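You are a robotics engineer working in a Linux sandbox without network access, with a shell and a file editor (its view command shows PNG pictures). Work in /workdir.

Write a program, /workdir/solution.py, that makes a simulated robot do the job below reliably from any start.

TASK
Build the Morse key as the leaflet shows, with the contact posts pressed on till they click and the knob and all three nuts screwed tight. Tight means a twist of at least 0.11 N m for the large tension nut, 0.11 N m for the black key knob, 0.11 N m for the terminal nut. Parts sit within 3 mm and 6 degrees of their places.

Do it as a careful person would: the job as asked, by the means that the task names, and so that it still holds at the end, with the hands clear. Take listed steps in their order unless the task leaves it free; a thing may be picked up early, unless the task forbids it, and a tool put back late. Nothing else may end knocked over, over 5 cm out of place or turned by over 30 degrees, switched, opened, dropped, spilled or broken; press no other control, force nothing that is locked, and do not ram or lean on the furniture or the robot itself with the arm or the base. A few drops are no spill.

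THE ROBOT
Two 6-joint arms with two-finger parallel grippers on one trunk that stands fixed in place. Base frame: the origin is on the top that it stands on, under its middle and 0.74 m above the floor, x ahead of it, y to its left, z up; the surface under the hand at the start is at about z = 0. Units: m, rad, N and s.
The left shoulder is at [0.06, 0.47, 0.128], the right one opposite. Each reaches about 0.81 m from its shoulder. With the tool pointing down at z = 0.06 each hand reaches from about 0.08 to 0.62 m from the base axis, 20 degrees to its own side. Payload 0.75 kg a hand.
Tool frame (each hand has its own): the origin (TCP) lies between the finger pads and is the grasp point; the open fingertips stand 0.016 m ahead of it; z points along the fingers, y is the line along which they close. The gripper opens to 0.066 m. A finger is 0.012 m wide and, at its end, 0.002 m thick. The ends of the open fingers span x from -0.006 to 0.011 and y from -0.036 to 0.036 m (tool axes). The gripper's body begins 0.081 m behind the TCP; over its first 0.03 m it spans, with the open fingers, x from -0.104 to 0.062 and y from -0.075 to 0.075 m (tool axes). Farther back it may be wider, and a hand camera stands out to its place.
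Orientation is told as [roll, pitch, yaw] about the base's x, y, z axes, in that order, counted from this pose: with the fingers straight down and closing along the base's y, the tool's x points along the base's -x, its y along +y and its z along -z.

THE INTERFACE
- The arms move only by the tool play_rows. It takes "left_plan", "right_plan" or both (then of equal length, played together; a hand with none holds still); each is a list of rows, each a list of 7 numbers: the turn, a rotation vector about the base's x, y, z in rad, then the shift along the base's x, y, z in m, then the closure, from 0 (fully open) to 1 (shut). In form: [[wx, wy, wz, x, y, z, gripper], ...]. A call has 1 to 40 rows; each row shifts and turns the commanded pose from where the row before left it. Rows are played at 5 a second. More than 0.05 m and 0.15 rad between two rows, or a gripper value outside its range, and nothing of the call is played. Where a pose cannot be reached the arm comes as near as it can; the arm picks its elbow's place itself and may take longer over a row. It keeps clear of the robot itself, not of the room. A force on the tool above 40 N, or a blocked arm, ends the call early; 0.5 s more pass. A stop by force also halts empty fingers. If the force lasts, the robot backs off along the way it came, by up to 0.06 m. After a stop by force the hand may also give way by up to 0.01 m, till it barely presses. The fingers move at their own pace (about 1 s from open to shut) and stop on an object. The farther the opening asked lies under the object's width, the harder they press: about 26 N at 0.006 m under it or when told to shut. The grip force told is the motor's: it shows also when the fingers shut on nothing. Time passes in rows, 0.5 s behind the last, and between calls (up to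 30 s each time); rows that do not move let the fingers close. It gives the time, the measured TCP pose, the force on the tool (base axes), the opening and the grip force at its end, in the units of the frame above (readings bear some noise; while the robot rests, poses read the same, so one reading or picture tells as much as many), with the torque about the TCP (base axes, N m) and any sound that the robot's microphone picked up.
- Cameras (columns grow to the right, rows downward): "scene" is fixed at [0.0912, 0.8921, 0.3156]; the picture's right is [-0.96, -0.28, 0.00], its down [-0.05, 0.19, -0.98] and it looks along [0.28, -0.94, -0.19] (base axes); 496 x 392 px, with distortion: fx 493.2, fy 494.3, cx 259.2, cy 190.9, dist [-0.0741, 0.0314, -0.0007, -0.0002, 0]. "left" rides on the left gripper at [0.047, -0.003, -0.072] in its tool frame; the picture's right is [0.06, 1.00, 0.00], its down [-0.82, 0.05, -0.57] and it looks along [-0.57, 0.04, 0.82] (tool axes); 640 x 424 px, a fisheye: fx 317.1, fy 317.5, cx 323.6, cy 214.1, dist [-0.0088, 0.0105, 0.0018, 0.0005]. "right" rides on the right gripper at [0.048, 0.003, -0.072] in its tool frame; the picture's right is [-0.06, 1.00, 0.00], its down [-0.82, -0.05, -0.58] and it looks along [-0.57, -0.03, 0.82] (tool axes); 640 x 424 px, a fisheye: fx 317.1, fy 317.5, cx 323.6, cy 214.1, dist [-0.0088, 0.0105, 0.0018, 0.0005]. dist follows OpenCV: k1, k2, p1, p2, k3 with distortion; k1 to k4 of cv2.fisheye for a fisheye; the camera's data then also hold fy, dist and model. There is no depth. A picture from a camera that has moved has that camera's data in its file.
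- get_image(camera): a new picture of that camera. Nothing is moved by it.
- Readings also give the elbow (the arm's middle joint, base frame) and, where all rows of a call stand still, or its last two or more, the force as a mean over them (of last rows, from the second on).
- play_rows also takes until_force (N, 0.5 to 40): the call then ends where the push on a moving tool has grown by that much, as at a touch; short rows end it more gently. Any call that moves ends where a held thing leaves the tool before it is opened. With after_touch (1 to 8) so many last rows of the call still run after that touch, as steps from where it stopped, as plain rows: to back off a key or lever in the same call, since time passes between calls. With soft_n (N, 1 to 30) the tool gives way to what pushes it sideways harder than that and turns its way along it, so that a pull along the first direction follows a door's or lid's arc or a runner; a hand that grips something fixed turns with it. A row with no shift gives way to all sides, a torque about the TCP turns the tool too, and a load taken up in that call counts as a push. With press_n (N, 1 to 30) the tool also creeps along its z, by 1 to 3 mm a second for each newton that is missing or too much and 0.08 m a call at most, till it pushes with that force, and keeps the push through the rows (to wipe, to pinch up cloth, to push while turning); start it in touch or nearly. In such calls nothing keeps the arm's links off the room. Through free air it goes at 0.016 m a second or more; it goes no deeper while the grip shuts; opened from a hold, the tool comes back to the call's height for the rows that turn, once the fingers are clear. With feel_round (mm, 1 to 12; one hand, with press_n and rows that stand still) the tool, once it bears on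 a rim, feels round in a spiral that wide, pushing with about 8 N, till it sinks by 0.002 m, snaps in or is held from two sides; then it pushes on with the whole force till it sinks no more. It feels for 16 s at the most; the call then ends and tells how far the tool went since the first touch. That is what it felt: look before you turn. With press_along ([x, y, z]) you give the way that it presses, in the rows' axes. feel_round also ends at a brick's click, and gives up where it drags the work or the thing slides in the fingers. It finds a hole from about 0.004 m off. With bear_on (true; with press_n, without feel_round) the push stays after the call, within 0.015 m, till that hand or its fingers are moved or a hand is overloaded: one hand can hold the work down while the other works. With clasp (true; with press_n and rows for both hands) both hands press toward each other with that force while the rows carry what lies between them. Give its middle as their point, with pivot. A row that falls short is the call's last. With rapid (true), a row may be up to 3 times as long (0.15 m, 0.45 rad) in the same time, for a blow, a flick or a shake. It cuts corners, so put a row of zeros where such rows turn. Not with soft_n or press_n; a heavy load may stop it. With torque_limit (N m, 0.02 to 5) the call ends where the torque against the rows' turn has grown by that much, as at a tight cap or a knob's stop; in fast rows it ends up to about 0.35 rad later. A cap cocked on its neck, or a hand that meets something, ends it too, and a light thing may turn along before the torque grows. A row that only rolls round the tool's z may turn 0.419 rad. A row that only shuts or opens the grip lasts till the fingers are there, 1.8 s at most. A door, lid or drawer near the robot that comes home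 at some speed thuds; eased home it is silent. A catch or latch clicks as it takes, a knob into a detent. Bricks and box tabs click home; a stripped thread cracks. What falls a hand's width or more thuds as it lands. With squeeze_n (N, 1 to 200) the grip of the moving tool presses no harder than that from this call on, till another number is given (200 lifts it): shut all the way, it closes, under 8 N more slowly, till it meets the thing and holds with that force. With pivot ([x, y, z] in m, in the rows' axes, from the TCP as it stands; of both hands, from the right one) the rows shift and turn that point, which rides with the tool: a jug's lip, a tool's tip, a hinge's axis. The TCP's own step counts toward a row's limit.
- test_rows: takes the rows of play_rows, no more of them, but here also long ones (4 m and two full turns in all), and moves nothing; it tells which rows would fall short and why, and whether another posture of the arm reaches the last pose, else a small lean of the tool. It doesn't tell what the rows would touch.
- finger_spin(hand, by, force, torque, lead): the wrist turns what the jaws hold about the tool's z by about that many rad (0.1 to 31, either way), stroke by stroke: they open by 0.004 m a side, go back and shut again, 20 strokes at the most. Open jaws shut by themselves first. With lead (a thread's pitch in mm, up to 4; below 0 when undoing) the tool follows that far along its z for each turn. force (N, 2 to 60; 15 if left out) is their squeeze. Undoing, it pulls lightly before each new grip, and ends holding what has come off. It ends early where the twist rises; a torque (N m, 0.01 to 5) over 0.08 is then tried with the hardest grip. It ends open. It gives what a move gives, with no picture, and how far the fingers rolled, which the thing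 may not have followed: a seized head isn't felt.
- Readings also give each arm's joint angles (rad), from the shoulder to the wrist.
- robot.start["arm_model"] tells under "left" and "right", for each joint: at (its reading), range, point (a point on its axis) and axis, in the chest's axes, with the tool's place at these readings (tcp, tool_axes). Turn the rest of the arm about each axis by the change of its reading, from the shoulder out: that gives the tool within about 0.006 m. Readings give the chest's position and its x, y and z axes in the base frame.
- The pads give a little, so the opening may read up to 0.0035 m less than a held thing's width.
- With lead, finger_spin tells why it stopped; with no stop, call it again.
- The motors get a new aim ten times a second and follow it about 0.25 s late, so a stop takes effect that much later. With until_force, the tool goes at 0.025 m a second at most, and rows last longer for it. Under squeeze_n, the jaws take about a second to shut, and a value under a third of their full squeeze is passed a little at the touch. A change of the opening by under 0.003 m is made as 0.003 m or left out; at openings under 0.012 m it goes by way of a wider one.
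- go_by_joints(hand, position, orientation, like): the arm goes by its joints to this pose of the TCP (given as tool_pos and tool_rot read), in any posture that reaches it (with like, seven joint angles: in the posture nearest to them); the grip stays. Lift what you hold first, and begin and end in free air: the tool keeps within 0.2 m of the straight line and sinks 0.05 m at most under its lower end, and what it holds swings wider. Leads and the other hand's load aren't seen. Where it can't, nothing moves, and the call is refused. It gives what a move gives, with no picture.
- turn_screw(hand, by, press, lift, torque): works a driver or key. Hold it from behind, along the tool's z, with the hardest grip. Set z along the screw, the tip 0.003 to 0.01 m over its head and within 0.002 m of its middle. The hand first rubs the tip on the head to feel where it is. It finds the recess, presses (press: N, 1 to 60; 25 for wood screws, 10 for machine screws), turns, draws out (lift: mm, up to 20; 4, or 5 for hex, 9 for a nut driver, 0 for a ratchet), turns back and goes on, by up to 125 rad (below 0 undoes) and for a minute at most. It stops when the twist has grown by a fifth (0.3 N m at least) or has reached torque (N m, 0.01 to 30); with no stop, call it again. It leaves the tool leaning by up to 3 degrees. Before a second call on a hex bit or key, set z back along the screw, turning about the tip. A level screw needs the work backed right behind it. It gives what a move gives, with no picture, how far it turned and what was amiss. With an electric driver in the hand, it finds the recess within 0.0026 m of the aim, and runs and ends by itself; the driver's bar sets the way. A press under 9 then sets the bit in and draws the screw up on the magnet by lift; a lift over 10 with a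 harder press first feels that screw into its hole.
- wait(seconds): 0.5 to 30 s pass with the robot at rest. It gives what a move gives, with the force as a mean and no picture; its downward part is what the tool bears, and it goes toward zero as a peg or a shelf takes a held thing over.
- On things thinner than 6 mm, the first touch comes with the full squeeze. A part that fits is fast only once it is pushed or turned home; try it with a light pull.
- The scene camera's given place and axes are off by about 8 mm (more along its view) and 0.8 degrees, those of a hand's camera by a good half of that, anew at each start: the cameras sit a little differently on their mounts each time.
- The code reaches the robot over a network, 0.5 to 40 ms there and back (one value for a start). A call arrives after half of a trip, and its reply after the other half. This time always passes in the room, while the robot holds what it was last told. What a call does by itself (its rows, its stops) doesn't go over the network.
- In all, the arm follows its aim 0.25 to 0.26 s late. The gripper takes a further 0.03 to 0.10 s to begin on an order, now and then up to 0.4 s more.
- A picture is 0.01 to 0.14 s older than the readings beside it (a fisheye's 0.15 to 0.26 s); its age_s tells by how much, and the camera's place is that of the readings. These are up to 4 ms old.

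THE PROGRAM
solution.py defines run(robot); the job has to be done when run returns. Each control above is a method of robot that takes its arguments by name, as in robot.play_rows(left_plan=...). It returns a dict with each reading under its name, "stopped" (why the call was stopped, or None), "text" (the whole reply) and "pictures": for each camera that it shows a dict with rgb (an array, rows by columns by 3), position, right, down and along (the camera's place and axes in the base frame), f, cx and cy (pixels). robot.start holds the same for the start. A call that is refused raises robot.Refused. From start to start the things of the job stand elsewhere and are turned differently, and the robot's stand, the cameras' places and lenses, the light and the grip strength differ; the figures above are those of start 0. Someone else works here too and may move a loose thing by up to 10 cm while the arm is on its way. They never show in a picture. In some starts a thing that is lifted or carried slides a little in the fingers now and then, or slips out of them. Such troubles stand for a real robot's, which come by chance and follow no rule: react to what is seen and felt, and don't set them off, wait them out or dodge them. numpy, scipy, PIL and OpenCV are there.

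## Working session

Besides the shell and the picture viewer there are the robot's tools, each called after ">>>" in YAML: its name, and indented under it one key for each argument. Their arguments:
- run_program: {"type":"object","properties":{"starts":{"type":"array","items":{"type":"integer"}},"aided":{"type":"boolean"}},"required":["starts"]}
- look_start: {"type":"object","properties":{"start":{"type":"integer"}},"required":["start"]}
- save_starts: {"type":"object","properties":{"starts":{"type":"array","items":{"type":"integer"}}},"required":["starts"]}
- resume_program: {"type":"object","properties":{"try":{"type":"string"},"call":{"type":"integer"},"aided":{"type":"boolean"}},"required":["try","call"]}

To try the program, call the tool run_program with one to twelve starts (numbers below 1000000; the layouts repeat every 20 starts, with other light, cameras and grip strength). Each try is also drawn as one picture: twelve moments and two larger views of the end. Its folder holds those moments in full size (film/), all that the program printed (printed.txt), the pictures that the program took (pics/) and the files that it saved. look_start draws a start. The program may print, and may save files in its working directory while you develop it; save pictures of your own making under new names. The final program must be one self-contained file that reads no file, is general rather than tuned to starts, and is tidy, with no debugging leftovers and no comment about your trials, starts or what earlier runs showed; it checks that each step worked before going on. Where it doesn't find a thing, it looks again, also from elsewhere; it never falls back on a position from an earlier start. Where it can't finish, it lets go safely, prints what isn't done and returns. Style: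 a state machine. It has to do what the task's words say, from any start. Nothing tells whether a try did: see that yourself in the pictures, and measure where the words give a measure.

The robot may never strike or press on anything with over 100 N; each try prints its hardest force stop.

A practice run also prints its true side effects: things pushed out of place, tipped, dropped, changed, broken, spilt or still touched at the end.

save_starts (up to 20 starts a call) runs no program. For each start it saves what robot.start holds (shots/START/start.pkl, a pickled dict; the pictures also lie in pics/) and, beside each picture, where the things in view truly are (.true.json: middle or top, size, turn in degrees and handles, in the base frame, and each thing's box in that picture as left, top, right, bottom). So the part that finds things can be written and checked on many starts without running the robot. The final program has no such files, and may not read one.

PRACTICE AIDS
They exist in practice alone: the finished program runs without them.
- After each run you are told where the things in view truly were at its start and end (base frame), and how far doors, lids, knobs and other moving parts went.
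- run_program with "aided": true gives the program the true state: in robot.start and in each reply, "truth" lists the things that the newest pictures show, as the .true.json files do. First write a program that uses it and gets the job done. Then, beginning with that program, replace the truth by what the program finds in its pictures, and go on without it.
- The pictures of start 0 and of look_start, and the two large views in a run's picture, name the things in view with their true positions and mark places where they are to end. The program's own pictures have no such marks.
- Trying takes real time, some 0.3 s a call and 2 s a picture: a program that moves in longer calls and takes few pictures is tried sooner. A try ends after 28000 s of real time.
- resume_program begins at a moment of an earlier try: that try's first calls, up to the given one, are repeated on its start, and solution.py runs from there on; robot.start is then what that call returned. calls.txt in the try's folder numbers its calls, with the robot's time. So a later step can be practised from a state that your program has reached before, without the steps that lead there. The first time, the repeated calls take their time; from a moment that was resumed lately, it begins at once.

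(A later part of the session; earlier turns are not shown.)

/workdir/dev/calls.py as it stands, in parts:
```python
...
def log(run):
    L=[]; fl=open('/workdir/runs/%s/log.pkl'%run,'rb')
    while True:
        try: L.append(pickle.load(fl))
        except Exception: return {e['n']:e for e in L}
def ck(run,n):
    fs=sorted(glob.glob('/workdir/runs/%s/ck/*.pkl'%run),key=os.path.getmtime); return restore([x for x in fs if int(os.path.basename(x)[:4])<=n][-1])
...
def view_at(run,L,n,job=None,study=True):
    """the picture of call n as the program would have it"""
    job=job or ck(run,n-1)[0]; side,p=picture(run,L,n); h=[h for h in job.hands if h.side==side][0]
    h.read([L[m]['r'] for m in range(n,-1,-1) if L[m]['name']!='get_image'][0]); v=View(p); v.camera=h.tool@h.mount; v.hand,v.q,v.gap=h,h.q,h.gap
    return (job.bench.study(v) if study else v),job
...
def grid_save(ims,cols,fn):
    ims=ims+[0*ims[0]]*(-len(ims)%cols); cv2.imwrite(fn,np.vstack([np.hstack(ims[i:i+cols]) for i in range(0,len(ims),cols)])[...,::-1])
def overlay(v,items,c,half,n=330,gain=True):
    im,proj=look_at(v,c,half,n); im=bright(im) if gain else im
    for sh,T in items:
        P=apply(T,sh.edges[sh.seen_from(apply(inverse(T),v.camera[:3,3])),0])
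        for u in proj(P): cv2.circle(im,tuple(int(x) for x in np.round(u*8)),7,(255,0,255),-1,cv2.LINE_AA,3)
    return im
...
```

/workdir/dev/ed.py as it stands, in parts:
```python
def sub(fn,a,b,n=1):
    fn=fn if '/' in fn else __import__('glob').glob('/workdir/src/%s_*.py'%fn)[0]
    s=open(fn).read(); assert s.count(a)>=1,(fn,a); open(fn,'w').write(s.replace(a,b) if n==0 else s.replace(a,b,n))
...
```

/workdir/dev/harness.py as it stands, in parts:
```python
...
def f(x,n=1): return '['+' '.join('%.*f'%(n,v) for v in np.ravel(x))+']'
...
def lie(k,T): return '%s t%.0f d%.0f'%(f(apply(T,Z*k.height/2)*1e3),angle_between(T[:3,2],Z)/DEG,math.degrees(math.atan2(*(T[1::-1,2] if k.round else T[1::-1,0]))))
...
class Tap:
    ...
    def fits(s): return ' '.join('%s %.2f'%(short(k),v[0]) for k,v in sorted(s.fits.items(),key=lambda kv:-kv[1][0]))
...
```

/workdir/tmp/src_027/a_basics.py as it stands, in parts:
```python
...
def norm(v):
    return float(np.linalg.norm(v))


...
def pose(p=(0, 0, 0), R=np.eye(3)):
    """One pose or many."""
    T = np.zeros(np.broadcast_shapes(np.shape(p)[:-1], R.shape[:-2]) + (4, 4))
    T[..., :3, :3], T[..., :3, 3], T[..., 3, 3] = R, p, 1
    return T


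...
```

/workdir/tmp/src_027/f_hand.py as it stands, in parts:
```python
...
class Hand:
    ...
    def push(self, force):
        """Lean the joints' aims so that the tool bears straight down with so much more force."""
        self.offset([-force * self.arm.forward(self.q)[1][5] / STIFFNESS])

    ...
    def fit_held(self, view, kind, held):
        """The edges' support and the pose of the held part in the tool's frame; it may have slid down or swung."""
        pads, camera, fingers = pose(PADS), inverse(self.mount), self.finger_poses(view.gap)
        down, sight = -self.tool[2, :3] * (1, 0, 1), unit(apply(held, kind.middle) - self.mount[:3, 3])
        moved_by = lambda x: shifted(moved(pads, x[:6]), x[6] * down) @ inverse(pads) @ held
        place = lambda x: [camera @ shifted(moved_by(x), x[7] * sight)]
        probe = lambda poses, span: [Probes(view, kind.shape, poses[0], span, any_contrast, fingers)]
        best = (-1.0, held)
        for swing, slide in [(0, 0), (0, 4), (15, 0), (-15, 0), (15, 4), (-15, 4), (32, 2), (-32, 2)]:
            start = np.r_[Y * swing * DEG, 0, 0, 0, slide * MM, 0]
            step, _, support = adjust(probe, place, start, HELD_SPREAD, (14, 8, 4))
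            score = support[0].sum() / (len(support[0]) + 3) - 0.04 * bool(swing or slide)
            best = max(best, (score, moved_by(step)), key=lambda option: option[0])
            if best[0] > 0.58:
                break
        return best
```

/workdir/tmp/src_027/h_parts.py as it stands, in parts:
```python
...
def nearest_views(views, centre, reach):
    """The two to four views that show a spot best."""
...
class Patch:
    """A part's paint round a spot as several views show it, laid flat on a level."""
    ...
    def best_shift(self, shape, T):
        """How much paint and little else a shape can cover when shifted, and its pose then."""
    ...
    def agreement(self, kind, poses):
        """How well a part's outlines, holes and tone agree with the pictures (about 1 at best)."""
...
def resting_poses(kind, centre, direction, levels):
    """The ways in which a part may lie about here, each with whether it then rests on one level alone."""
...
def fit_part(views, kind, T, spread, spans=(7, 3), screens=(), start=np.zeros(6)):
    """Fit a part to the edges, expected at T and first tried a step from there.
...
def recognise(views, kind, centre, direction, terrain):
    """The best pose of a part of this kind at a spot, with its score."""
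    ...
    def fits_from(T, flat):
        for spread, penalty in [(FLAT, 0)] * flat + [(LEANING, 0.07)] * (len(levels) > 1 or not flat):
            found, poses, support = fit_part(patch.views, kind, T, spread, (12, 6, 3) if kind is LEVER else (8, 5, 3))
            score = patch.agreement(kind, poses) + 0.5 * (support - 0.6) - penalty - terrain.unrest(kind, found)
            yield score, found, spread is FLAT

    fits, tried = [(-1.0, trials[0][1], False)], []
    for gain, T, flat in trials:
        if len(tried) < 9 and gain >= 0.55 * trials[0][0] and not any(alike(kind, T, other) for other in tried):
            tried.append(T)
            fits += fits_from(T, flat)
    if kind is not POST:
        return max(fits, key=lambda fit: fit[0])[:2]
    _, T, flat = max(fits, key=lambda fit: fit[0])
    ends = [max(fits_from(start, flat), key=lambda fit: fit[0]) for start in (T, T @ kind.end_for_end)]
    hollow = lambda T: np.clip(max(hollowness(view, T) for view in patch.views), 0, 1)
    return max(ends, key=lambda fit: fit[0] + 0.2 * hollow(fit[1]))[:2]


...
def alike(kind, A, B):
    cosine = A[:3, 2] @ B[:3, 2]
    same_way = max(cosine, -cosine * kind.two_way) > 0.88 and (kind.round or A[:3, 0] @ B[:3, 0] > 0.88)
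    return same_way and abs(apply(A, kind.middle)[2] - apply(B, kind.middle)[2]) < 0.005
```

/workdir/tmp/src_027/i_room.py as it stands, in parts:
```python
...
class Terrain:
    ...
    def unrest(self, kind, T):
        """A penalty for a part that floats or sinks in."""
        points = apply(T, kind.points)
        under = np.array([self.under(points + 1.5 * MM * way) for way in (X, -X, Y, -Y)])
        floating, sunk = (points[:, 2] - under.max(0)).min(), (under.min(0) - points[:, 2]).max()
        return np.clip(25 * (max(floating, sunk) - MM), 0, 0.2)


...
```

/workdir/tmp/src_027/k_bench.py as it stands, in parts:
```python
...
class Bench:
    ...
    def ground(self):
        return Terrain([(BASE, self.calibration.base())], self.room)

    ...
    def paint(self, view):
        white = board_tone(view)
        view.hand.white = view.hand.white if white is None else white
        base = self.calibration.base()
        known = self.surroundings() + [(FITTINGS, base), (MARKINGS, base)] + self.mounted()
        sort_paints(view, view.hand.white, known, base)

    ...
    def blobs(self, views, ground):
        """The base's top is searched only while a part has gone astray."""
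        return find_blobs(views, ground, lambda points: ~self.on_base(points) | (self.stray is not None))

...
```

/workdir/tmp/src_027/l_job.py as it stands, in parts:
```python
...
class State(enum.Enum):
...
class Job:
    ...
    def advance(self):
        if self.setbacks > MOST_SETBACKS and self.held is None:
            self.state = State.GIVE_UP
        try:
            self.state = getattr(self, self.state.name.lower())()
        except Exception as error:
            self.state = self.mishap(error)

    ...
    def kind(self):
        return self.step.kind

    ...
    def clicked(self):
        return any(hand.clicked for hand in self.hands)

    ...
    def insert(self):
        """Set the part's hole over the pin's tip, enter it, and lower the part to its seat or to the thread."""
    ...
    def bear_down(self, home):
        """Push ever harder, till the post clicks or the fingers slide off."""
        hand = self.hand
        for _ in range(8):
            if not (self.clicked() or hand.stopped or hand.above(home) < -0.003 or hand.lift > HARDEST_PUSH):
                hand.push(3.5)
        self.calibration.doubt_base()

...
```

```bash
cd /workdir; cat src/e_kit.py; sed -n 268,275p src/h_parts.py; cat src/i_room.py
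```

```text
# --------------------------------------------------------------------------
# The kit. Its frame lies on the table under the base's middle, x toward the terminals.
# --------------------------------------------------------------------------

BOARD_HALF = np.array([0.140, 0.300])
BOARD_TOP = 0.010
BASE_HALF = np.array([0.078, 0.052])
BASE_TOP = 0.0284
FRONT_PIN, REAR_PIN, ROD = (-42.3, 0), (50.5, 0), (-14.1, 0)
CRADLE_PINS = (14.1, -23.2), (14.1, 23.2)
LINE, EARTH = (58.5, -38.2), (58.5, 38.2)
LEVER_STUD, LEVER_HOLE, LEVER_AXLE = -62.3, -6.6, 21.5


def pin(at, low, top):
    return lathe([(2.4, low), (2.4, top - 2), (1.1, top)], at + (0,), count=18)


def rectangle(x, y, z):
    return [(-x, -y, z), (x, -y, z), (x, y, z), (-x, y, z)]


def cradle_shape():
    solids = block(-10, 10, -30, 30, 0, 7)
    for y0, y1 in ((-15.1, -7.1), (7.1, 15.1)):
        solids += block(-10, 10, y0, y1, 7, 22.2)
        for (x0, x1), (a, b) in (((-10, -3.3), (-8.15, -5.5)), ((3.3, 10), (5.5, 8.15))):
            solids += block(x0, x1, y0, y1, 22.2, 30.75)
            solids.append(Solid([(x0, y0, 30.75), (x1, y0, 30.75), (x1, y1, 30.75), (x0, y1, 30.75)],
                                [(a, y0, 33), (b, y0, 33), (b, y1, 33), (a, y1, 33)]))
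    return Shape(solids, [rim(2.9, (0, y, 7)) for y in (-23.25, 23.25)])


def lever_shape():
    solids = block(-70, 70, -5.9, 5.9, 0, 9.8, 3) + pin((LEVER_STUD, 0), 9.8, 24)
    return Shape(solids + lathe([(2.4, -17), (2.4, 17)], (LEVER_AXLE, 0, 5), Y, 18), [rim(3.5, (LEVER_HOLE, 0, 9.8))])


def turned_shape(profile, lower_hole, upper_hole):
    holes = [rim(r, (0, 0, z), way) for r, z, way in ((lower_hole, 0, -Z), (upper_hole, profile[-1][1], Z)) if r]
    return Shape(lathe(profile), holes)


def nut_shape(radius):
    return turned_shape([(5.85, 0), (5.85, 4.1), (radius, 4.1), (radius, 13)], 3.2, 2.58)


BOARD = Shape(block(-139.7, 139.7, -299.5, 299.5, 1.0, 10, 6))
BASE = Shape([Solid(rectangle(76.95, 51, 10), rectangle(78.2, 52.2, 25.6), 3),
              Solid(rectangle(78.2, 52.2, 25.6), rectangle(75.5, 49.5, 28.3), 3)])
BASE_FACE = Shape(block(-73, 73, -47, 47, 28, 28.4, 5))
FITTINGS = Shape(pin(FRONT_PIN, 33.9, 36) + pin(REAR_PIN, 33.9, 36) + pin(ROD, 61, 75.3)
                 + [s for at in CRADLE_PINS for s in pin(at, 36.9, 39)]
                 + [s for at in (LINE, EARTH)
                    for s in pin(at, 37.9, 50.8) + lathe([(7.95, 28.5), (7.95, 29.25)], at + (0,))])
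MARKINGS = Shape(block(37, 45.5, -49, -27, 28, 28.5) + block(37, 45.5, 25, 51, 28, 28.5) + pin(ROD, 28.4, 61)
                 + [s for at in (FRONT_PIN, REAR_PIN, LINE, EARTH) + CRADLE_PINS for s in pin(at, 28.4, 38)])
FIXTURES = Shape(block(-45, 45, 290, 298, 10, 24) + block(-45, 45, -298, -290, 10, 24)
                 + block(42, 48, -196, -156, 10, 18) + block(-48, -42, -196, -156, 10, 18)
                 + lathe([(9, 10), (9, 18)], (60, -240, 0)))
LABEL = Shape(block(-135, -124.5, 223.5, 293.5, 10, 10.2))
LEAFLET = Shape([Solid([(0, -210, 0), (60, -210, 0), (60, 210, 0), (0, 210, 0)],
                       [(125, -210, 265), (127, -210, 265), (127, 210, 265), (125, 210, 265)], 8)])
TRUNK = Shape([Solid(circle(80, 0 * Z, count=12), circle(80, 600 * Z, count=12), 20)])
SHOULDER = Shape([Solid(circle(105, 0 * Z, count=12), circle(105, 300 * Z, count=12), 20)])
GREY, BRASS, RED_PAINT, GREEN_PAINT, BROWN = range(5)


class Kind:
    """A kind of part; its frame lies in its underside, z up as it is fitted.

    It is gripped across y, where it is so wide, at one of the heights (the best comes first; all in mm).
    Its tone is its blueness and brightness against the board's; it may rest upright, on its side, head down or tilted.
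    """

    def __init__(self, name, shape, paint, width, heights, most_lean=18,
                 round_=True, two_way=False, tone=None, rests=()):
        self.name, self.shape, self.paint, self.tone = name, shape, paint, tone
        self.width, self.heights, self.most_lean = width * MM, np.array(heights) * MM, most_lean * DEG
        self.round, self.two_way, self.rests = round_, two_way, (0, 90) + (180,) * (not two_way) + rests
        self.height = shape.corners[:, 2].max()
        self.radius = np.hypot(*shape.corners[:, :2].T).max()
        self.middle = Z * (self.height / 2 if round_ else self.heights[0])
        self.points = shape.edges[::max(1, len(shape.edges) // 90), 0]
        self.end_for_end = pose(Z * self.height, about(0, math.pi))


COLLAR = turned_shape([(7.45, 0), (7.45, 9.8)], 2.7, 2.7)
POST = Kind("contact post", turned_shape([(7.05, 0), (7.05, 17), (3, 20)], 3.2, 0), GREY, 14, (10, 12.5, 8),
            most_lean=9, tone=(0.16, 0.15), rests=(143,))
SPRING = Kind("coil spring", turned_shape([(5.77, 0), (5.77, 20)], 4.3, 4.3), GREY, 12, (11, 14, 8),
              two_way=True, tone=(0.13, -0.2))
CRADLE = Kind("brass bearing cradle", cradle_shape(), BRASS, 30, (19, 22), round_=False)
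RED = Kind("red collar", COLLAR, RED_PAINT, 15, (5.8, 7.3), two_way=True)
GREEN = Kind("green collar", COLLAR, GREEN_PAINT, 15, (5.8, 7.3), two_way=True)
NUT = Kind("terminal nut", nut_shape(8.35), GREY, 16.7, (8.6, 10.3, 6.2), tone=(0.16, 0.15))
LEVER = Kind("brass key lever", lever_shape(), BRASS, 12, (6, 8), round_=False)
PLATE = Kind("brown finger plate", turned_shape([(20, 0), (20, 4.3)], 2.85, 2.85), BROWN, 40, (2, 4.7), two_way=True)
BUSH = Kind("white bush", turned_shape([(8.05, 0), (8.05, 7.8)], 2.65, 2.65), GREY, 16, (5.4, 6.6),
            two_way=True, tone=(0.09, 0.3))
KNOB = Kind("black key knob",
            turned_shape([(7.1, 0), (7.1, 11), (13.75, 13.8), (13.75, 22.8), (9.9, 26.7), (1, 28.3)], 3, 0),
            GREY, 27.5, (18.5, 20.5), tone=(0.17, -0.7), rests=(64,))
TENSION_NUT = Kind("large tension nut", nut_shape(10.78), BRASS, 21.5, (8.6, 10.3, 6.2))
LEVER_WITH_PLATE = Kind("lever with plate",
                        Shape(LEVER.shape.solids + lathe([(20, 9.8), (20, 14.1)], (LEVER_STUD, 0, 0))),
                        BRASS, 12, (6,), round_=False)


class Step:
    """A part's place on the base, the tip of what it goes over, and its thread's length (all in mm)."""

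    def __init__(self, kind, at, level, tip, thread=0.0):
        self.kind, self.with_lever = kind, kind in (LEVER, PLATE, KNOB)
        self.place = pose(np.array(at + (level,)) * MM)
        self.rise, self.thread = (tip - level) * MM, thread * MM


LEVER_STEP, KEY_STUD = Step(LEVER, (-7.4, 0), 48.3, 75.3), (-7.4 + LEVER_STUD, 0)
STEPS = [Step(POST, FRONT_PIN, 28.4, 36), Step(POST, REAR_PIN, 28.4, 36),
         Step(SPRING, ROD, 28.4, 75.3), Step(CRADLE, (14.1, 0), 28.4, 39),
         Step(RED, LINE, 30, 50.8), Step(GREEN, EARTH, 30, 50.8),
         Step(NUT, LINE, 40, 50.8, 4.8), Step(NUT, EARTH, 40, 50.8, 4.8),
         LEVER_STEP, Step(PLATE, KEY_STUD, 58.1, 72.3), Step(BUSH, ROD, 58, 75.3),
         Step(TENSION_NUT, ROD, 66, 75.3, 4.8), Step(KNOB, KEY_STUD, 62.5, 72.3, 4.8)]
        score *= hollowness(view, other_way) < 0.55
    return score, found


def alike(kind, A, B):
    cosine = A[:3, 2] @ B[:3, 2]
    same_way = max(cosine, -cosine * kind.two_way) > 0.88 and (kind.round or A[:3, 0] @ B[:3, 0] > 0.88)
    return same_way and abs(apply(A, kind.middle)[2] - apply(B, kind.middle)[2]) < 0.005
# --------------------------------------------------------------------------
# Room for the hand: the heights of things, and ways over them
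# --------------------------------------------------------------------------

# What to keep clear sideways and upward (mm). Each point of the hand needs one margin and would like the next.
MARGINS = [(1, 0.8), (3, 1.8), (6, 4), (12, 9)]


def grid(xs, ys, zs):
    return np.stack(np.meshgrid(xs, ys, zs), -1).reshape(-1, 3) * MM


def finger_points():
    rows = []
    for back in (0, 3, 7, 12, 18, 25, 33, 42, 52, 62, 72):
        share = back / 72
        xs = np.linspace(-1.8 - 25.5 * share, 8.3 + 15 * share, 3 if back < 10 else 4)
        rows.append(grid(xs, (7 * share, 1.15 + 29.5 * share), 16 - back))
    return np.vstack(rows + [grid((17, 27), (7, 18, 29), (-39, -49))])


FINGER_POINTS = finger_points()
BODY_POINTS = np.vstack([grid((-32, -2, 28), np.linspace(-75, 75, 9), (-76, -110)),
                         grid((45, 67), (-16, 0, 16), (-70, -95)),
                         grid(np.linspace(-110, -50, 5), (-24, -8, 8, 24), -100),
                         grid(-110, (-24, 0, 24), (-125, -150)),
                         grid((-45, 45), (-45, 0, 45), (-150, -200, -250))])


def hand_points(gap):
    """Points on the hand, and the margin that each needs."""
    side = FINGER_POINTS + Y * gap / 2
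    points = np.vstack([side, side * (1, -1, 1), BODY_POINTS])
    return points, np.digitize(-points[:, 2], (-0.006, 0.019))


class Terrain:
    """The heights of things over the table, a millimetre to a cell."""

    CORNER, SIZE = np.array([-0.47, -0.55]), np.array([810, 1100])

    def __init__(self, things, beneath=None):
        self.heights = np.zeros(self.SIZE, np.float32) if beneath is None else beneath.heights.copy()
        for shape, T in things:
            for solid in shape.solids:
                self._add(solid, T)
        self.padded = np.array([np.float16(cv2.dilate(self.heights, np.ones((2 * side + 1,) * 2, np.uint8)) + up * MM)
                                for side, up in MARGINS])

    def _add(self, solid, T):
        cells = np.array(self.cells(apply(T, solid.corners)))
        (i0, j0), (i1, j1) = cells.min(1), cells.max(1) + 1
        x, y = (np.ogrid[i0:i1, j0:j1][k] * MM + self.CORNER[k] + MM / 2 for k in (0, 1))
        top, bottom = np.inf, -np.inf
        for normal, spot in zip(solid.normals @ T[:3, :3].T, apply(T, solid.spots)):
            slope = normal[2] if abs(normal[2]) > 1e-6 else 1e-6
            level = (normal @ spot - normal[0] * x - normal[1] * y) / slope
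            top, bottom = (np.minimum(top, level), bottom) if slope > 0 else (top, np.maximum(bottom, level))
        self.heights[i0:i1, j0:j1] = np.maximum(self.heights[i0:i1, j0:j1], np.where(top >= bottom, top, 0))

    def cells(self, points):
        return tuple(((points[..., k] - self.CORNER[k]) / MM).astype(int).clip(0, self.SIZE[k] - 1) for k in (0, 1))

    def under(self, points):
        return self.heights[self.cells(points)].astype(float)

    def depths(self, poses, points, margins):
        """How deep each point reaches into its margin, for each pose."""
        world = points @ np.swapaxes(poses[:, :3, :3], 1, 2) + poses[:, None, :3, 3]
        return self.padded[(margins,) + self.cells(world)] - world[..., 2]

    def crowding(self, poses, points, margins):
        """A cost for each pose: small where wished margins are missing, large where needed ones are."""
        needed, wished = self.depths(poses, points, margins).max(1), self.depths(poses, points, margins + 1)
        lacking = sum(np.clip(wished[:, margins == k].max(1) / (2 * MM), 0, 1) for k in set(margins))
        return lacking + (needed > 0) * (15 + needed / MM)

    def unrest(self, kind, T):
        """A penalty for a part that floats or sinks in."""
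        points = apply(T, kind.points)
        under = np.array([self.under(points + 1.5 * MM * way) for way in (X, -X, Y, -Y)])
        floating, sunk = (points[:, 2] - under.max(0)).min(), (under.min(0) - points[:, 2]).max()
        return np.clip(25 * (max(floating, sunk) - MM), 0, 0.2)


def travel(hand, goal, terrain, load=np.zeros((0, 3))):
    """Move to a pose by the shortest of a few ways that keeps hand and load clear; tells whether it arrived."""
    def angles(T, height):
        return np.clip(hand.angles(shifted(T, Z * max(0, height - T[2, 3]))), LOWEST_ANGLES - 0.1, HIGHEST_ANGLES + 0.1)

    points = np.vstack([hand_points(max(hand.gap, OPEN * (1 - hand.closure)))[0], load])
    best = (np.inf, None)
    for height in (0, 0.06, 0.085, 0.11, 0.135, 0.17, 0.21):
        risen = angles(hand.tool, height) if height > hand.tool[2, 3] else hand.q
        stops = [hand.q, risen, angles(goal, height), angles(goal, 0)]
        path, cost = [], 0.0
        for a, b in zip(stops, stops[1:]):
            if norm(b - a) < 1e-6:
                continue
            fine = np.linspace(a, b, int(np.abs(b - a)[:5].sum() / 0.04 + abs(b - a)[5] / 0.2) + 3)
            poses = np.array([hand.calibration.tool(hand, q) for q in fine])
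            steps = np.array([step_between(A, B) for A, B in zip(poses, poses[1:])])
            rows = np.r_[0, (np.linalg.norm(steps.reshape(-1, 2, 3), axis=2) / (0.13, 0.036)).max(1).cumsum()]
            evenly = np.linspace(0, rows[-1], math.ceil(rows[-1]) + 1)[1:]
            path += [a + (b - a) * share for share in np.interp(evenly, rows, np.linspace(0, 1, len(rows)))]
            depths = [terrain.depths(poses, points, np.full(len(points), k)).max(1)[1:] > 0 for k in (1, 3)]
            cost += (1 + 2000 * depths[0] + 60 * depths[1]) @ np.diff(rows)
        best = min(best, (cost, path), key=lambda option: option[0])
        if cost < 1.01 * len(path):
            break
    path = best[1]
    if path:
        before = path[-2] if len(path) > 1 else hand.q
        hand.drive(path[:-1] + [0.3 * before + 0.7 * path[-1], path[-1]], rest=2)
    return norm(hand.tool[:3, 3] - goal[:3, 3]) < 0.02
```

```bash
cd /workdir; grep -n -A7 "INSPECT red" runs/027_start58/trace.txt | head -60; grep -n -A7 "INSPECT tnut" runs/027_start45/trace.txt | head -50; grep -h "review" runs/027_*/trace.txt | awk '{print $4}' | sort -n | head -30 | tr '\n' ' '
```

```text
226:INSPECT red call 301 sim 475 real 1161 cpu 78
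227-   #303 reg True [-0.2 0.1 0.2 -0.2 0.1 -0.6] base [1.1 -0.4 -0.1]
228-   #305 reg True [0.3 0.0 -0.1 -1.1 -2.3 0.8] base [0.8 -0.2 -0.2]
229-   review True red 0.58 [-138.2 -61.0 17.5] t90 d122 true [-137 -62 15] t0 y14
230-PLAN red call 305 sim 484 real 1181 cpu 79
231-   plan Rstand 10.6(0,-36>54)@-84,-90
232-PICK red call 305 sim 484 real 1182 cpu 79
233-   #307 reg True [-0.1 0.1 0.1 -0.6 0.7 -0.1] base [0.7 -0.2 -0.2]
560:INSPECT tnut call 751 sim 1023 real 2432 cpu 61
561-   #753 reg True [0.0 0.1 0.1 0.4 -0.7 -1.2] base [-0.2 -8.6 -6.2]
562-   #755 reg True [0.0 -0.1 -0.0 -0.2 -0.1 0.3] base [-0.4 -8.6 -6.2]
563-   review True tnut 1.21 [-135.5 10.7 16.5] t0 d-96 true [-136 11 17] t0 y28
564-PLAN tnut call 755 sim 1034 real 2448 cpu 62
565-   plan Rfit 0.0(0,0>0)
566-PICK tnut call 755 sim 1034 real 2449 cpu 62
567-   #758 reg True [0.1 0.1 0.2 0.6 1.4 0.1] base [-0.4 -8.7 -6.1]
--
576:INSPECT tnut call 791 sim 1085 real 2541 cpu 66
577-   #793 reg True [-0.1 0.2 0.0 0.5 1.3 -1.0] base [-0.1 -7.9 -6.1]
578-   #795 reg True [-0.0 -0.2 0.1 -0.5 0.9 -1.4] base [-0.0 -8.0 -6.1]
579-   review True tnut 0.57 [-136.4 11.6 20.8] t90 d-87 true [-137 6 17] t0 y18
580-PLAN tnut call 795 sim 1096 real 2559 cpu 67
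581-   plan Rstand 12.8(0,53>-36)@-112,90
582-PICK tnut call 795 sim 1096 real 2560 cpu 68
583-   #798 reg True [-0.0 0.1 0.1 -0.6 1.0 0.0] base [0.0 -8.0 -6.1]
--
594:INSPECT tnut call 816 sim 1130 real 2636 cpu 68
595-   #818 reg True [-0.0 0.0 0.0 -0.2 -0.3 0.5] base [0.0 -8.0 -6.1]
596-   #820 reg True [0.4 0.1 -0.3 -0.7 0.3 -1.0] base [0.0 -7.9 -6.1]
597-   review True tnut 1.14 [-117.8 94.2 20.8] t90 d0 true [-117 95 20] t90 y-89
598-PLAN tnut call 820 sim 1142 real 2656 cpu 68
599-   plan Lstand 10.1(0,-41>48)@-112,90
600-PICK tnut call 820 sim 1142 real 2657 cpu 69
601-   #823 reg True [-0.0 -0.0 0.1 -0.1 -0.0 -0.1] base [0.0 -7.9 -6.1]
--
612:INSPECT tnut call 842 sim 1174 real 2717 cpu 69
613-   #844 reg True [0.1 0.1 0.1 0.1 0.1 0.5] base [0.0 -7.9 -6.1]
614-   #846 reg True [0.1 -0.2 -0.0 -0.3 0.4 -0.4] base [0.0 -8.0 -6.1]
615-   review True tnut 1.22 [-113.6 91.0 16.6] t0 d36 true [-114 90 17] t0 y109
616-PLAN tnut call 846 sim 1182 real 2731 cpu 70
617-   plan Rfit 0.7(0,5>6)
618-PICK tnut call 846 sim 1182 real 2731 cpu 70
619-   #849 reg True [0.3 -0.1 0.0 -0.2 1.2 -0.6] base [0.0 -8.0 -6.1]
0.57 0.58 0.58 0.69 0.70 0.72 0.75 0.77 0.77 0.78 0.78 0.79 0.80 0.80 0.80 0.81 0.82 0.82 0.83 0.84 0.84 0.84 0.85 0.85 0.85 0.86 0.86 0.86 0.86 0.87 
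```

```bash
cd /workdir; cat > tmp/rev.py <<'E'
import sys; sys.path.insert(0,'/workdir/dev')
from calls import *
ims=[]
for run,n,a,b in [('027_start58',301,303,305),('027_start45',791,793,795)]:
    L=log(run); job,ex=ck(run,n); 
    while job.state is State.CHOOSE: job.advance()
    print(job.state, job.spot.centre, lie(job.kind,job.spot.pose), job.spot.fits[job.kind][0])
    vs=[view_at(run,L,k,job)[0] for k in (a,b)]
    B=job.bench; g=B.ground(); kind=job.kind; spot=job.spot
    near=[p for paint,p in B.blobs(vs,g) if paint==spot.paint and np.linalg.norm((p-spot.centre)[:,:2],axis=1).min()<0.012]
    print([(len(p),f(p.mean(0)*1e3)) for p in near])
    for c in [spot.centre]+[p.mean(0) for p in near]:
        s,T=recognise(vs,kind,c,0,g); print('from',f(c*1e3),'%.2f'%s,lie(kind,T))
    c=spot.centre
    patch=Patch(vs,kind,c)
    T0=pose(np.r_[c[:2],BOARD_TOP]); gain,T=patch.best_shift(kind.shape,T0); print(gain,lie(kind,T),g.unrest(kind,T))
    found,poses,sup=fit_part(vs,kind,T,FLAT,(8,5,3)); print(lie(kind,found),sup,patch.agreement(kind,poses),g.unrest(kind,found))
    for v,P in zip(vs,poses): ims.append(overlay(v,[(kind.shape,P)],c,0.03))
    for k in range(2): ims.append(cv2.resize(np.uint8(np.dstack([patch.paint[k]*255,patch.clear[k]*80,0*patch.clear[k]])),(330,330)))
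grid_save(ims,4,'tmp/rev.png')
E
python tmp/rev.py
```

```text
State.INSPECT [-0.14 -0.06  0.01] [-136.9 -62.0 14.9] t0 d-97 1.1596546023182628
[(59, '[-136.2 -63.4 15.8]')]
from [-136.9 -62.0 14.9] 0.58 [-138.2 -61.0 17.5] t90 d122
from [-136.2 -63.4 15.8] 0.58 [-137.4 -62.9 15.0] t51 d-131
644.2461 [-136.9 -62.6 14.9] t0 d0 0.0
[-136.8 -63.2 14.8] t0 d-161 0.7892255487646043 0.8696596733593494 0.0
State.INSPECT [-0.14  0.01  0.02] [-136.3 6.4 16.5] t0 d106 1.18198556401075
[(127, '[-134.3 4.4 15.8]')]
from [-136.3 6.4 16.5] 0.57 [-136.4 11.6 20.8] t90 d-87
from [-134.3 4.4 15.8] 0.57 [-136.4 11.6 20.8] t90 d-86
741.2266 [-135.7 7.6 16.5] t0 d0 0.0
[-136.0 7.7 16.5] t0 d-108 0.8552571514538375 0.7614688279575973 0.0
```

```bash
cd /workdir; cat >> tmp/rev.py <<'E'
for run,n,a,b in [('027_start58',301,303,305),('027_start45',791,793,795)]:
    L=log(run); job,ex=ck(run,n); 
    while job.state is State.CHOOSE: job.advance()
    vs=[view_at(run,L,k,job)[0] for k in (a,b)]
    B=job.bench; g=B.ground(); kind=job.kind; spot=job.spot; c=spot.centre
    patch=Patch(nearest_views(vs,c,.7*kind.radius),kind,c); print(len(patch.views))
    tr=[]
    for T,flat in resting_poses(kind,c,0,[0,BOARD_TOP]):
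        gain,T=patch.best_shift(kind.shape,T); tr.append((gain-2*abs(gain)*g.unrest(kind,T)-0.1*abs(gain)*(not flat),gain,T,flat))
    tr.sort(key=lambda t:-t[0]); tried=[]
    for s,gain,T,flat in tr:
        if not any(alike(kind,T,o[0]) for o in tried) and len(tried)<14: tried.append((T,)); print('%.0f %.0f'%(s,gain),lie(kind,T),flat,'%.2f'%g.unrest(kind,T))
        elif T[2,2]>.99: print('  skipped upright %.0f'%s,lie(kind,T))
E
python tmp/rev.py | tail -36
```

```text
741.2266 [-135.7 7.6 16.5] t0 d0 0.0
[-136.0 7.7 16.5] t0 d-108 0.8552571514538375 0.7614688279575973 0.0
2
687 764 [-137.5 -61.4 17.6] t25 d120 False 0.00
  skipped upright 644 [-136.9 -62.6 14.9] t0 d0
634 705 [-137.5 -62.6 18.9] t55 d-120 False 0.00
610 610 [-137.5 -62.0 17.5] t90 d135 True 0.00
609 609 [-136.9 -62.6 17.5] t90 d0 True 0.00
603 669 [-136.3 -62.6 18.9] t55 d-30 False 0.00
598 598 [-136.9 -62.0 17.5] t90 d68 True 0.00
547 608 [-135.7 -61.4 18.9] t55 d30 False 0.00
520 577 [-137.5 -61.4 18.9] t55 d150 False 0.00
520 577 [-138.1 -62.6 18.9] t55 d90 False 0.00
464 516 [-138.1 -62.0 17.6] t25 d30 False 0.00
430 478 [-136.9 -60.8 17.6] t25 d-150 False 0.00
397 441 [-137.5 -61.4 17.6] t25 d-60 False 0.00
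393 654 [-135.7 -65.6 7.5] t90 d112 True 0.20
358 597 [-136.3 -65.0 7.5] t90 d158 True 0.20
  skipped upright 276 [-136.3 -63.8 4.9] t0 d0
2
1177 1308 [-134.5 10.0 20.2] t55 d150 False 0.00
1177 1308 [-138.7 10.6 22.6] t125 d0 False 0.00
1175 1175 [-136.3 11.8 20.8] t90 d-90 True 0.00
1126 1126 [-136.3 8.8 20.8] t90 d90 True 0.00
1103 1103 [-138.1 11.2 20.8] t90 d-45 True 0.00
1098 1098 [-135.1 9.4 20.8] t90 d135 True 0.00
1091 1212 [-136.9 8.8 20.2] t55 d90 False 0.00
1090 1211 [-136.3 11.2 22.6] t125 d-60 False 0.00
1069 1187 [-137.5 10.0 20.2] t55 d30 False 0.00
1059 1177 [-134.5 11.2 22.6] t125 d-150 False 0.00
1057 1057 [-134.5 11.8 20.8] t90 d-135 True 0.00
998 1109 [-136.3 11.8 20.2] t55 d-90 False 0.00
968 1075 [-136.3 9.4 22.6] t125 d90 False 0.00
955 955 [-136.9 10.6 20.8] t90 d45 True 0.00
  skipped upright 741 [-135.7 7.6 16.5] t0 d0
  skipped upright 283 [-133.9 -0.8 6.5] t0 d0
```

View /workdir/tmp/rev.png

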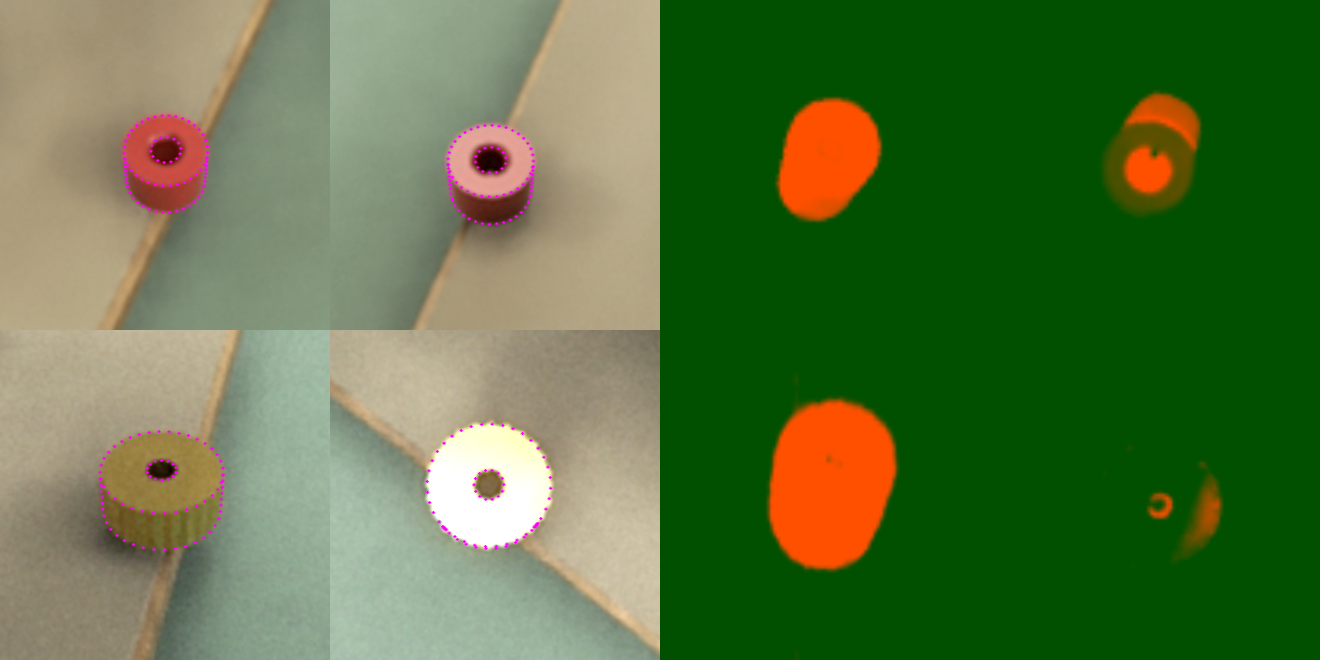

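```bash
cd /workdir; grep -h "confirm" runs/02[4-7]_*/trace.txt | sort -k2 -n | head -20; grep -h SETBACK runs/027_*/trace.txt | sed 's/SETBACK the //' | sort | uniq -c | sort -rn; cat dev/ed.py
```

```text
   confirm -0.37 [-28.4 89.9 26.5] t0 d88 by [-0.6 0.1 0.0] true [2 180 27] t0 y23
   confirm -0.13 [43.5 171.7 26.4] t0 d-104 by [-9.3 -8.2 -0.1] true [-1 175 27] t0 y-8
   confirm -0.09 [-7.9 -5.4 42.1] t90 d-101 by [-0.1 0.8 -0.1] true [-72 6 42] t0 y24
   confirm 0.14 [68.5 23.5 36.5] t90 d-50 by [1.2 -1.4 -0.2] true [67 26 36] t90 y-141
   confirm 0.19 [68.4 23.6 36.5] t90 d-50 by [1.2 -1.5 -0.2] true [67 26 36] t90 y-141
   confirm 0.35 [-16.3 -13.6 42.1] t90 d-17 by [-1.3 -7.1 0.0] true [-73 1 42] t2 y26
   confirm 0.40 [-135.4 -64.2 17.5] t90 d-54 by [2.6 -3.3 -0.0] true [-137 -62 15] t0 y14
   confirm 0.40 [-37.4 -26.5 42.2] t90 d-23 by [0.6 1.4 0.1] true [-94 -60 41] t173 y-17
   confirm 0.47 [11.7 -25.3 41.0] t64 d-149 by [-10.5 4.3 0.0] true [-94 -60 41] t173 y-17
   confirm 0.48 [-6.7 -39.4 39.2] t90 d-66 by [5.7 -4.4 -0.0] true [-12 -38 35] t180 y161
   confirm 0.53 [-14.1 -8.3 42.2] t90 d9 by [0.9 -0.9 -0.0] true [-71 6 42] t0 y24
   confirm 0.56 [-135.8 4.8 21.0] t90 d-82 by [0.0 -6.8 0.2] true [-137 6 17] t0 y18
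   confirm 0.56 [166.7 -316.6 14.0] t90 d-83 by [2.2 0.5 0.2] true [164 -317 14] t90 y7
   confirm 0.57 [-159.9 108.3 5.5] t90 d-1 by [-0.3 0.6 -0.2] true [-160 108 6] t90 y90
   confirm 0.59 [-38.4 -28.2 40.9] t64 d-123 by [5.2 0.0 -0.1] true [-94 -60 41] t173 y-17
   confirm 0.59 [-9.9 -9.2 40.9] t64 d-113 by [-0.2 -4.3 -0.2] true [-72 6 42] t0 y24
   confirm 0.60 [-5.0 -5.1 42.1] t90 d-159 by [0.9 9.5 -0.1] true [-71 4 42] t2 y23
   confirm 0.61 [-160.2 107.1 5.6] t90 d-2 by [-0.2 -0.3 -0.2] true [-160 108 6] t90 y90
   confirm 0.61 [-5.1 270.3 15.7] t90 d-114 by [2.1 3.4 -0.1] true [-8 267 16] t90 y153
   confirm 0.62 [134.7 47.0 17.1] t90 d-100 by [2.1 -0.7 0.1] true [133 48 17] t91 y-99
     12    contact post did not click
      5    coil spring slid in the fingers
      3    contact post was not found
      2    red collar slid in the fingers
      2    contact post slid in the fingers
      1    terminal nut jammed
      1    terminal nut could not be gripped for screwing
      1    large tension nut slipped from the fingers
      1    coil spring was not found
      1    brown finger plate slid in the fingers
      1    brass key lever could not be gripped
      1    brass bearing cradle was not where it had been seen
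      1    brass bearing cradle was not found
      1    black key knob was not found
def sub(fn,a,b,n=1):
    fn=fn if '/' in fn else __import__('glob').glob('/workdir/src/%s_*.py'%fn)[0]
    s=open(fn).read(); assert s.count(a)>=1,(fn,a); open(fn,'w').write(s.replace(a,b) if n==0 else s.replace(a,b,n))
def between(fn,a,b,new):
    """replace from the start of a up to (not including) b"""
    fn=fn if '/' in fn else __import__('glob').glob('/workdir/src/%s_*.py'%fn)[0]
    s=open(fn).read(); i=s.index(a); j=s.index(b,i+1) if b else len(s); open(fn,'w').write(s[:i]+new+s[j:])
```

```bash
cd /workdir; cat > tmp/e1.py <<'E'
import sys; sys.path.insert(0,'/workdir/dev')
from ed import *
sub('l','''        for _ in range(8):
            if not (self.clicked()''','''        for _ in range(12):
            if not (self.clicked()''')
sub('l','hand.push(3.5)','hand.push(4.5)')
sub('f','- 0.04 * bool(swing or slide)','- 0.04 * bool(swing or slide) - 0.003 * abs(swing)')
sub('h','''        if len(tried) < 9 and gain >= 0.55 * trials[0][0] and not any(alike(kind, T, other) for other in tried):
            tried.append(T)
            fits += fits_from(T, flat)
''','''        likely = len(tried) < 9 and gain >= 0.55 * trials[0][0] and not any(alike(kind, T, other) for other in tried)
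        may_glare = kind.round and abs(T[2, 2]) > 0.999
        if likely or may_glare:
            tried += [T] * bool(likely)
            fits += fits_from(T, flat)
''')
E
python tmp/e1.py; python tmp/rev.py 2>&1 | grep from; cat dev/replay.py; cat dev/swings.py; grep -h -B8 "slid in the fingers" runs/027_*/trace.txt | grep -E "held|CARRY|SETBACK"
```

```text
from [-136.9 -62.0 14.9] 0.96 [-136.8 -63.2 14.8] t0 d-161
from [-136.2 -63.4 15.8] 0.97 [-136.8 -63.2 14.8] t0 d-162
from [-136.3 6.4 16.5] 0.89 [-136.0 7.7 16.5] t0 d-108
from [-134.3 4.4 15.8] 0.89 [-136.0 7.7 16.5] t0 d-102
"""replay.py run...: LOCATE+SURVEY from a log's pictures, then the plans for all steps."""
import sys; sys.path.insert(0,'/workdir/dev')
from calls import *
class Replay:
    class Refused(Exception): pass
    def __init__(s,run,first=0):
        s.run,s.L=run,log(run); s.P=pics(s.L,first,99999); s.start=dict(s.L[0]['r']); s.truth=[]
        s.start['pictures']={c:dict(p,rgb=np.zeros((424,640,3),np.uint8)) for c,p in s.start['pictures'].items()}
    def play_rows(s,**kw): return dict([s.L[m]['r'] for m in range(s.P[0],-1,-1) if s.L[m]['name']!='get_image'][0],stopped=None)
    def get_image(s,camera):
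        n=s.P.pop(0); side,p=picture(s.run,s.L,n); assert side==camera; s.truth+=s.L[n]['r'].get('truth',[]); return dict(pictures={side:p},text='')
def surveyed(run):
    R=Replay(run); job=Job(R)
    while job.state is not State.CHOOSE: job.advance()
    kit=[np.array([*t['centre'][:2],0]) for t in R.truth if 'board' in t['name']][0]
    return job,[dict(t,centre=np.array(t['centre'])-kit) for t in R.truth if t['name'] in [k.name for k in KINDS]]
def plans(job,TR,show=5):
    b=job.bench; found=b.assign([s.kind for s in STEPS]); n=0
    for s in b.spots:
        if s not in found: print('   extra',short(s.kind),'%.2f'%s.fits[s.kind][0],f(s.centre*1e3,0))
    for step,spot in zip(STEPS,found):
        k=step.kind
        if spot is None: print('   MISSING',k.name); b.fitted.append(step); continue
        near=min(TR,key=lambda t:norm((t['centre']-spot.centre)[:2])); e=(apply(spot.pose,Z*k.height/2)-near['centre'])*1e3; tl=angle_between(spot.pose[:3,2],Z)/DEG; tt=near['tilt']
        if k.two_way: tl,tt=min(tl,180-tl),min(tt,180-tt)
        note='' if k.name==near['name'] and norm(e)<3.5 and abs(tl-tt)<9 else ' BAD %s %s tilt %d/%d'%(near['name'],e.round(1),tl,tt)
        pl=Planner(job.hands,b.terrain(spot),k,b.seat(step),step.rise); T=spot.pose; txt=[]; worst=0
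        for _ in range(5):
            m=pl.plan(T,np.zeros); txt.append(describe(m)); n+=1
            if m.hand is None or m.purpose==FIT: break
            T=m.goal.copy(); T[2,3]-=(apply(T,k.shape.corners)[:,2].min()-.01)
        if note or len(txt)>2 or m.cost>show or (k is not POST and len(txt)>1 and float(txt[0].split()[1].split('(')[0])>20): print('   %-6s'%short(k),f(spot.centre[:2]*1e3,0),'t%d'%tl,' '.join(txt),note)
        b.spots.remove(spot); b.fitted.append(step)
    print('   passes',n)
if __name__=='__main__':
    for run in sys.argv[1:]:
        job,TR=surveyed(run); print(run,len(job.bench.spots),'spots',len(job.bench.clutter),'robot',f(job.calibration.numbers[:2]*1e3,0)); plans(job,TR,9)
"""swings.py NNN...: held-part fits with a large change or a wrong tilt."""
import sys,re,glob,numpy as np
n=0
for fn in sorted(x for r in sys.argv[1:] for x in glob.glob('/workdir/runs/%s_*/trace.txt'%r)):
    for l in open(fn):
        m=re.match(r'([A-Z_]+) (\w*) call (\d+)',l)
        if m: st=m.groups()
        m=re.match(r'   held (\S+) \[(.*?)\] gap \S+ \[(.*?)\] t(\d+) d\S+ true \[(.*?)\] t(\d+)',l)
        if m:
            n+=1; ch=np.array(m[2].split(),float); e=np.array(m[3].split(),float)-np.array(m[5].split(),float); t,tt=int(m[4]),int(m[6])
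            dt=min(abs(t-tt),abs(180-t-tt)) if st[1] in('spring','red','green','bush','plate') else abs(t-tt)
            if np.linalg.norm(ch[:3])>7 or np.linalg.norm(ch[3:])>4 or dt>7: print(fn.split('/')[3],*st,m[1],'change',ch[:3].round().astype(int),ch[3:].round().astype(int),'t',t,tt,'WRONG' if dt>6 else '',e.round().astype(int))
print(n)
CARRY spring call 204 sim 376 real 911 cpu 70
   held 0.57 [1.2 -32.1 0.2 -1.1 -0.0 0.3] gap 10.9 [-14.3 1.4 95.9] t32 d-152 true [-16 1 96] t0 y-7
   SETBACK the coil spring slid in the fingers
CARRY spring call 206 sim 379 real 919 cpu 70
   held 0.58 [-1.8 29.2 -0.6 -1.3 -0.4 3.1] gap 10.9 [0.4 -90.0 28.4] t29 d36 true [0 -90 33] t32 y-2
   SETBACK the coil spring slid in the fingers
CARRY spring call 208 sim 382 real 930 cpu 71
   held 0.60 [2.1 -15.6 0.3 -0.9 -0.1 2.3] gap 10.9 [-11.9 -0.6 95.0] t16 d-118 true [-15 -3 100] t3 y32
   SETBACK the coil spring slid in the fingers
CARRY spring call 210 sim 386 real 940 cpu 71
   held 0.60 [-0.2 -15.0 -0.1 -1.9 0.3 -3.7] gap 10.9 [-14.8 4.0 99.7] t15 d-98 true [-16 -1 103] t18 y41
   SETBACK the coil spring slid in the fingers
CARRY red call 312 sim 497 real 1208 cpu 79
   held 0.46 [0.3 -31.4 -0.2 -0.0 -0.5 3.0] gap 12.9 [-82.9 -89.5 24.5] t31 d160 true [-84 -87 25] t90 y71
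   SETBACK the red collar slid in the fingers
CARRY red call 314 sim 502 real 1221 cpu 80
   held 0.67 [1.5 -41.4 -0.1 -0.9 -0.3 5.4] gap 12.9 [61.5 -36.8 62.6] t41 d-153 true [58 -37 67] t59 y109
   SETBACK the red collar slid in the fingers
CARRY spring call 177 sim 286 real 708 cpu 38
   held 0.49 [1.5 1.5 0.1 -0.2 0.6 3.6] gap 10.1 [-15.8 0.4 94.4] t2 d27 true [-18 0 98] t0 y-87
   SETBACK the coil spring slid in the fingers
CARRY post call 43 sim 91 real 238 cpu 31
   held 0.65 [-0.2 1.0 -1.0 -0.4 -0.1 3.7] gap 19.1 [28.4 150.9 26.2] t90 d-149 true [28 148 24] t89 y120
   SETBACK the contact post slid in the fingers
CARRY post call 133 sim 233 real 570 cpu 38
   held 0.73 [-0.3 -1.3 0.0 0.8 0.0 3.3] gap 12.6 [49.4 -1.1 53.8] t1 d141 true [49 0 54] t1 y-5
   SETBACK the contact post slid in the fingers
CARRY plate call 608 sim 856 real 2071 cpu 54
   held 0.76 [0.1 -15.3 -0.3 -0.1 -0.1 -0.2] gap 38.0 [-69.9 -2.2 89.3] t15 d-132 true [-69 -1 89] t16 y-174
   SETBACK the brown finger plate slid in the fingers
```

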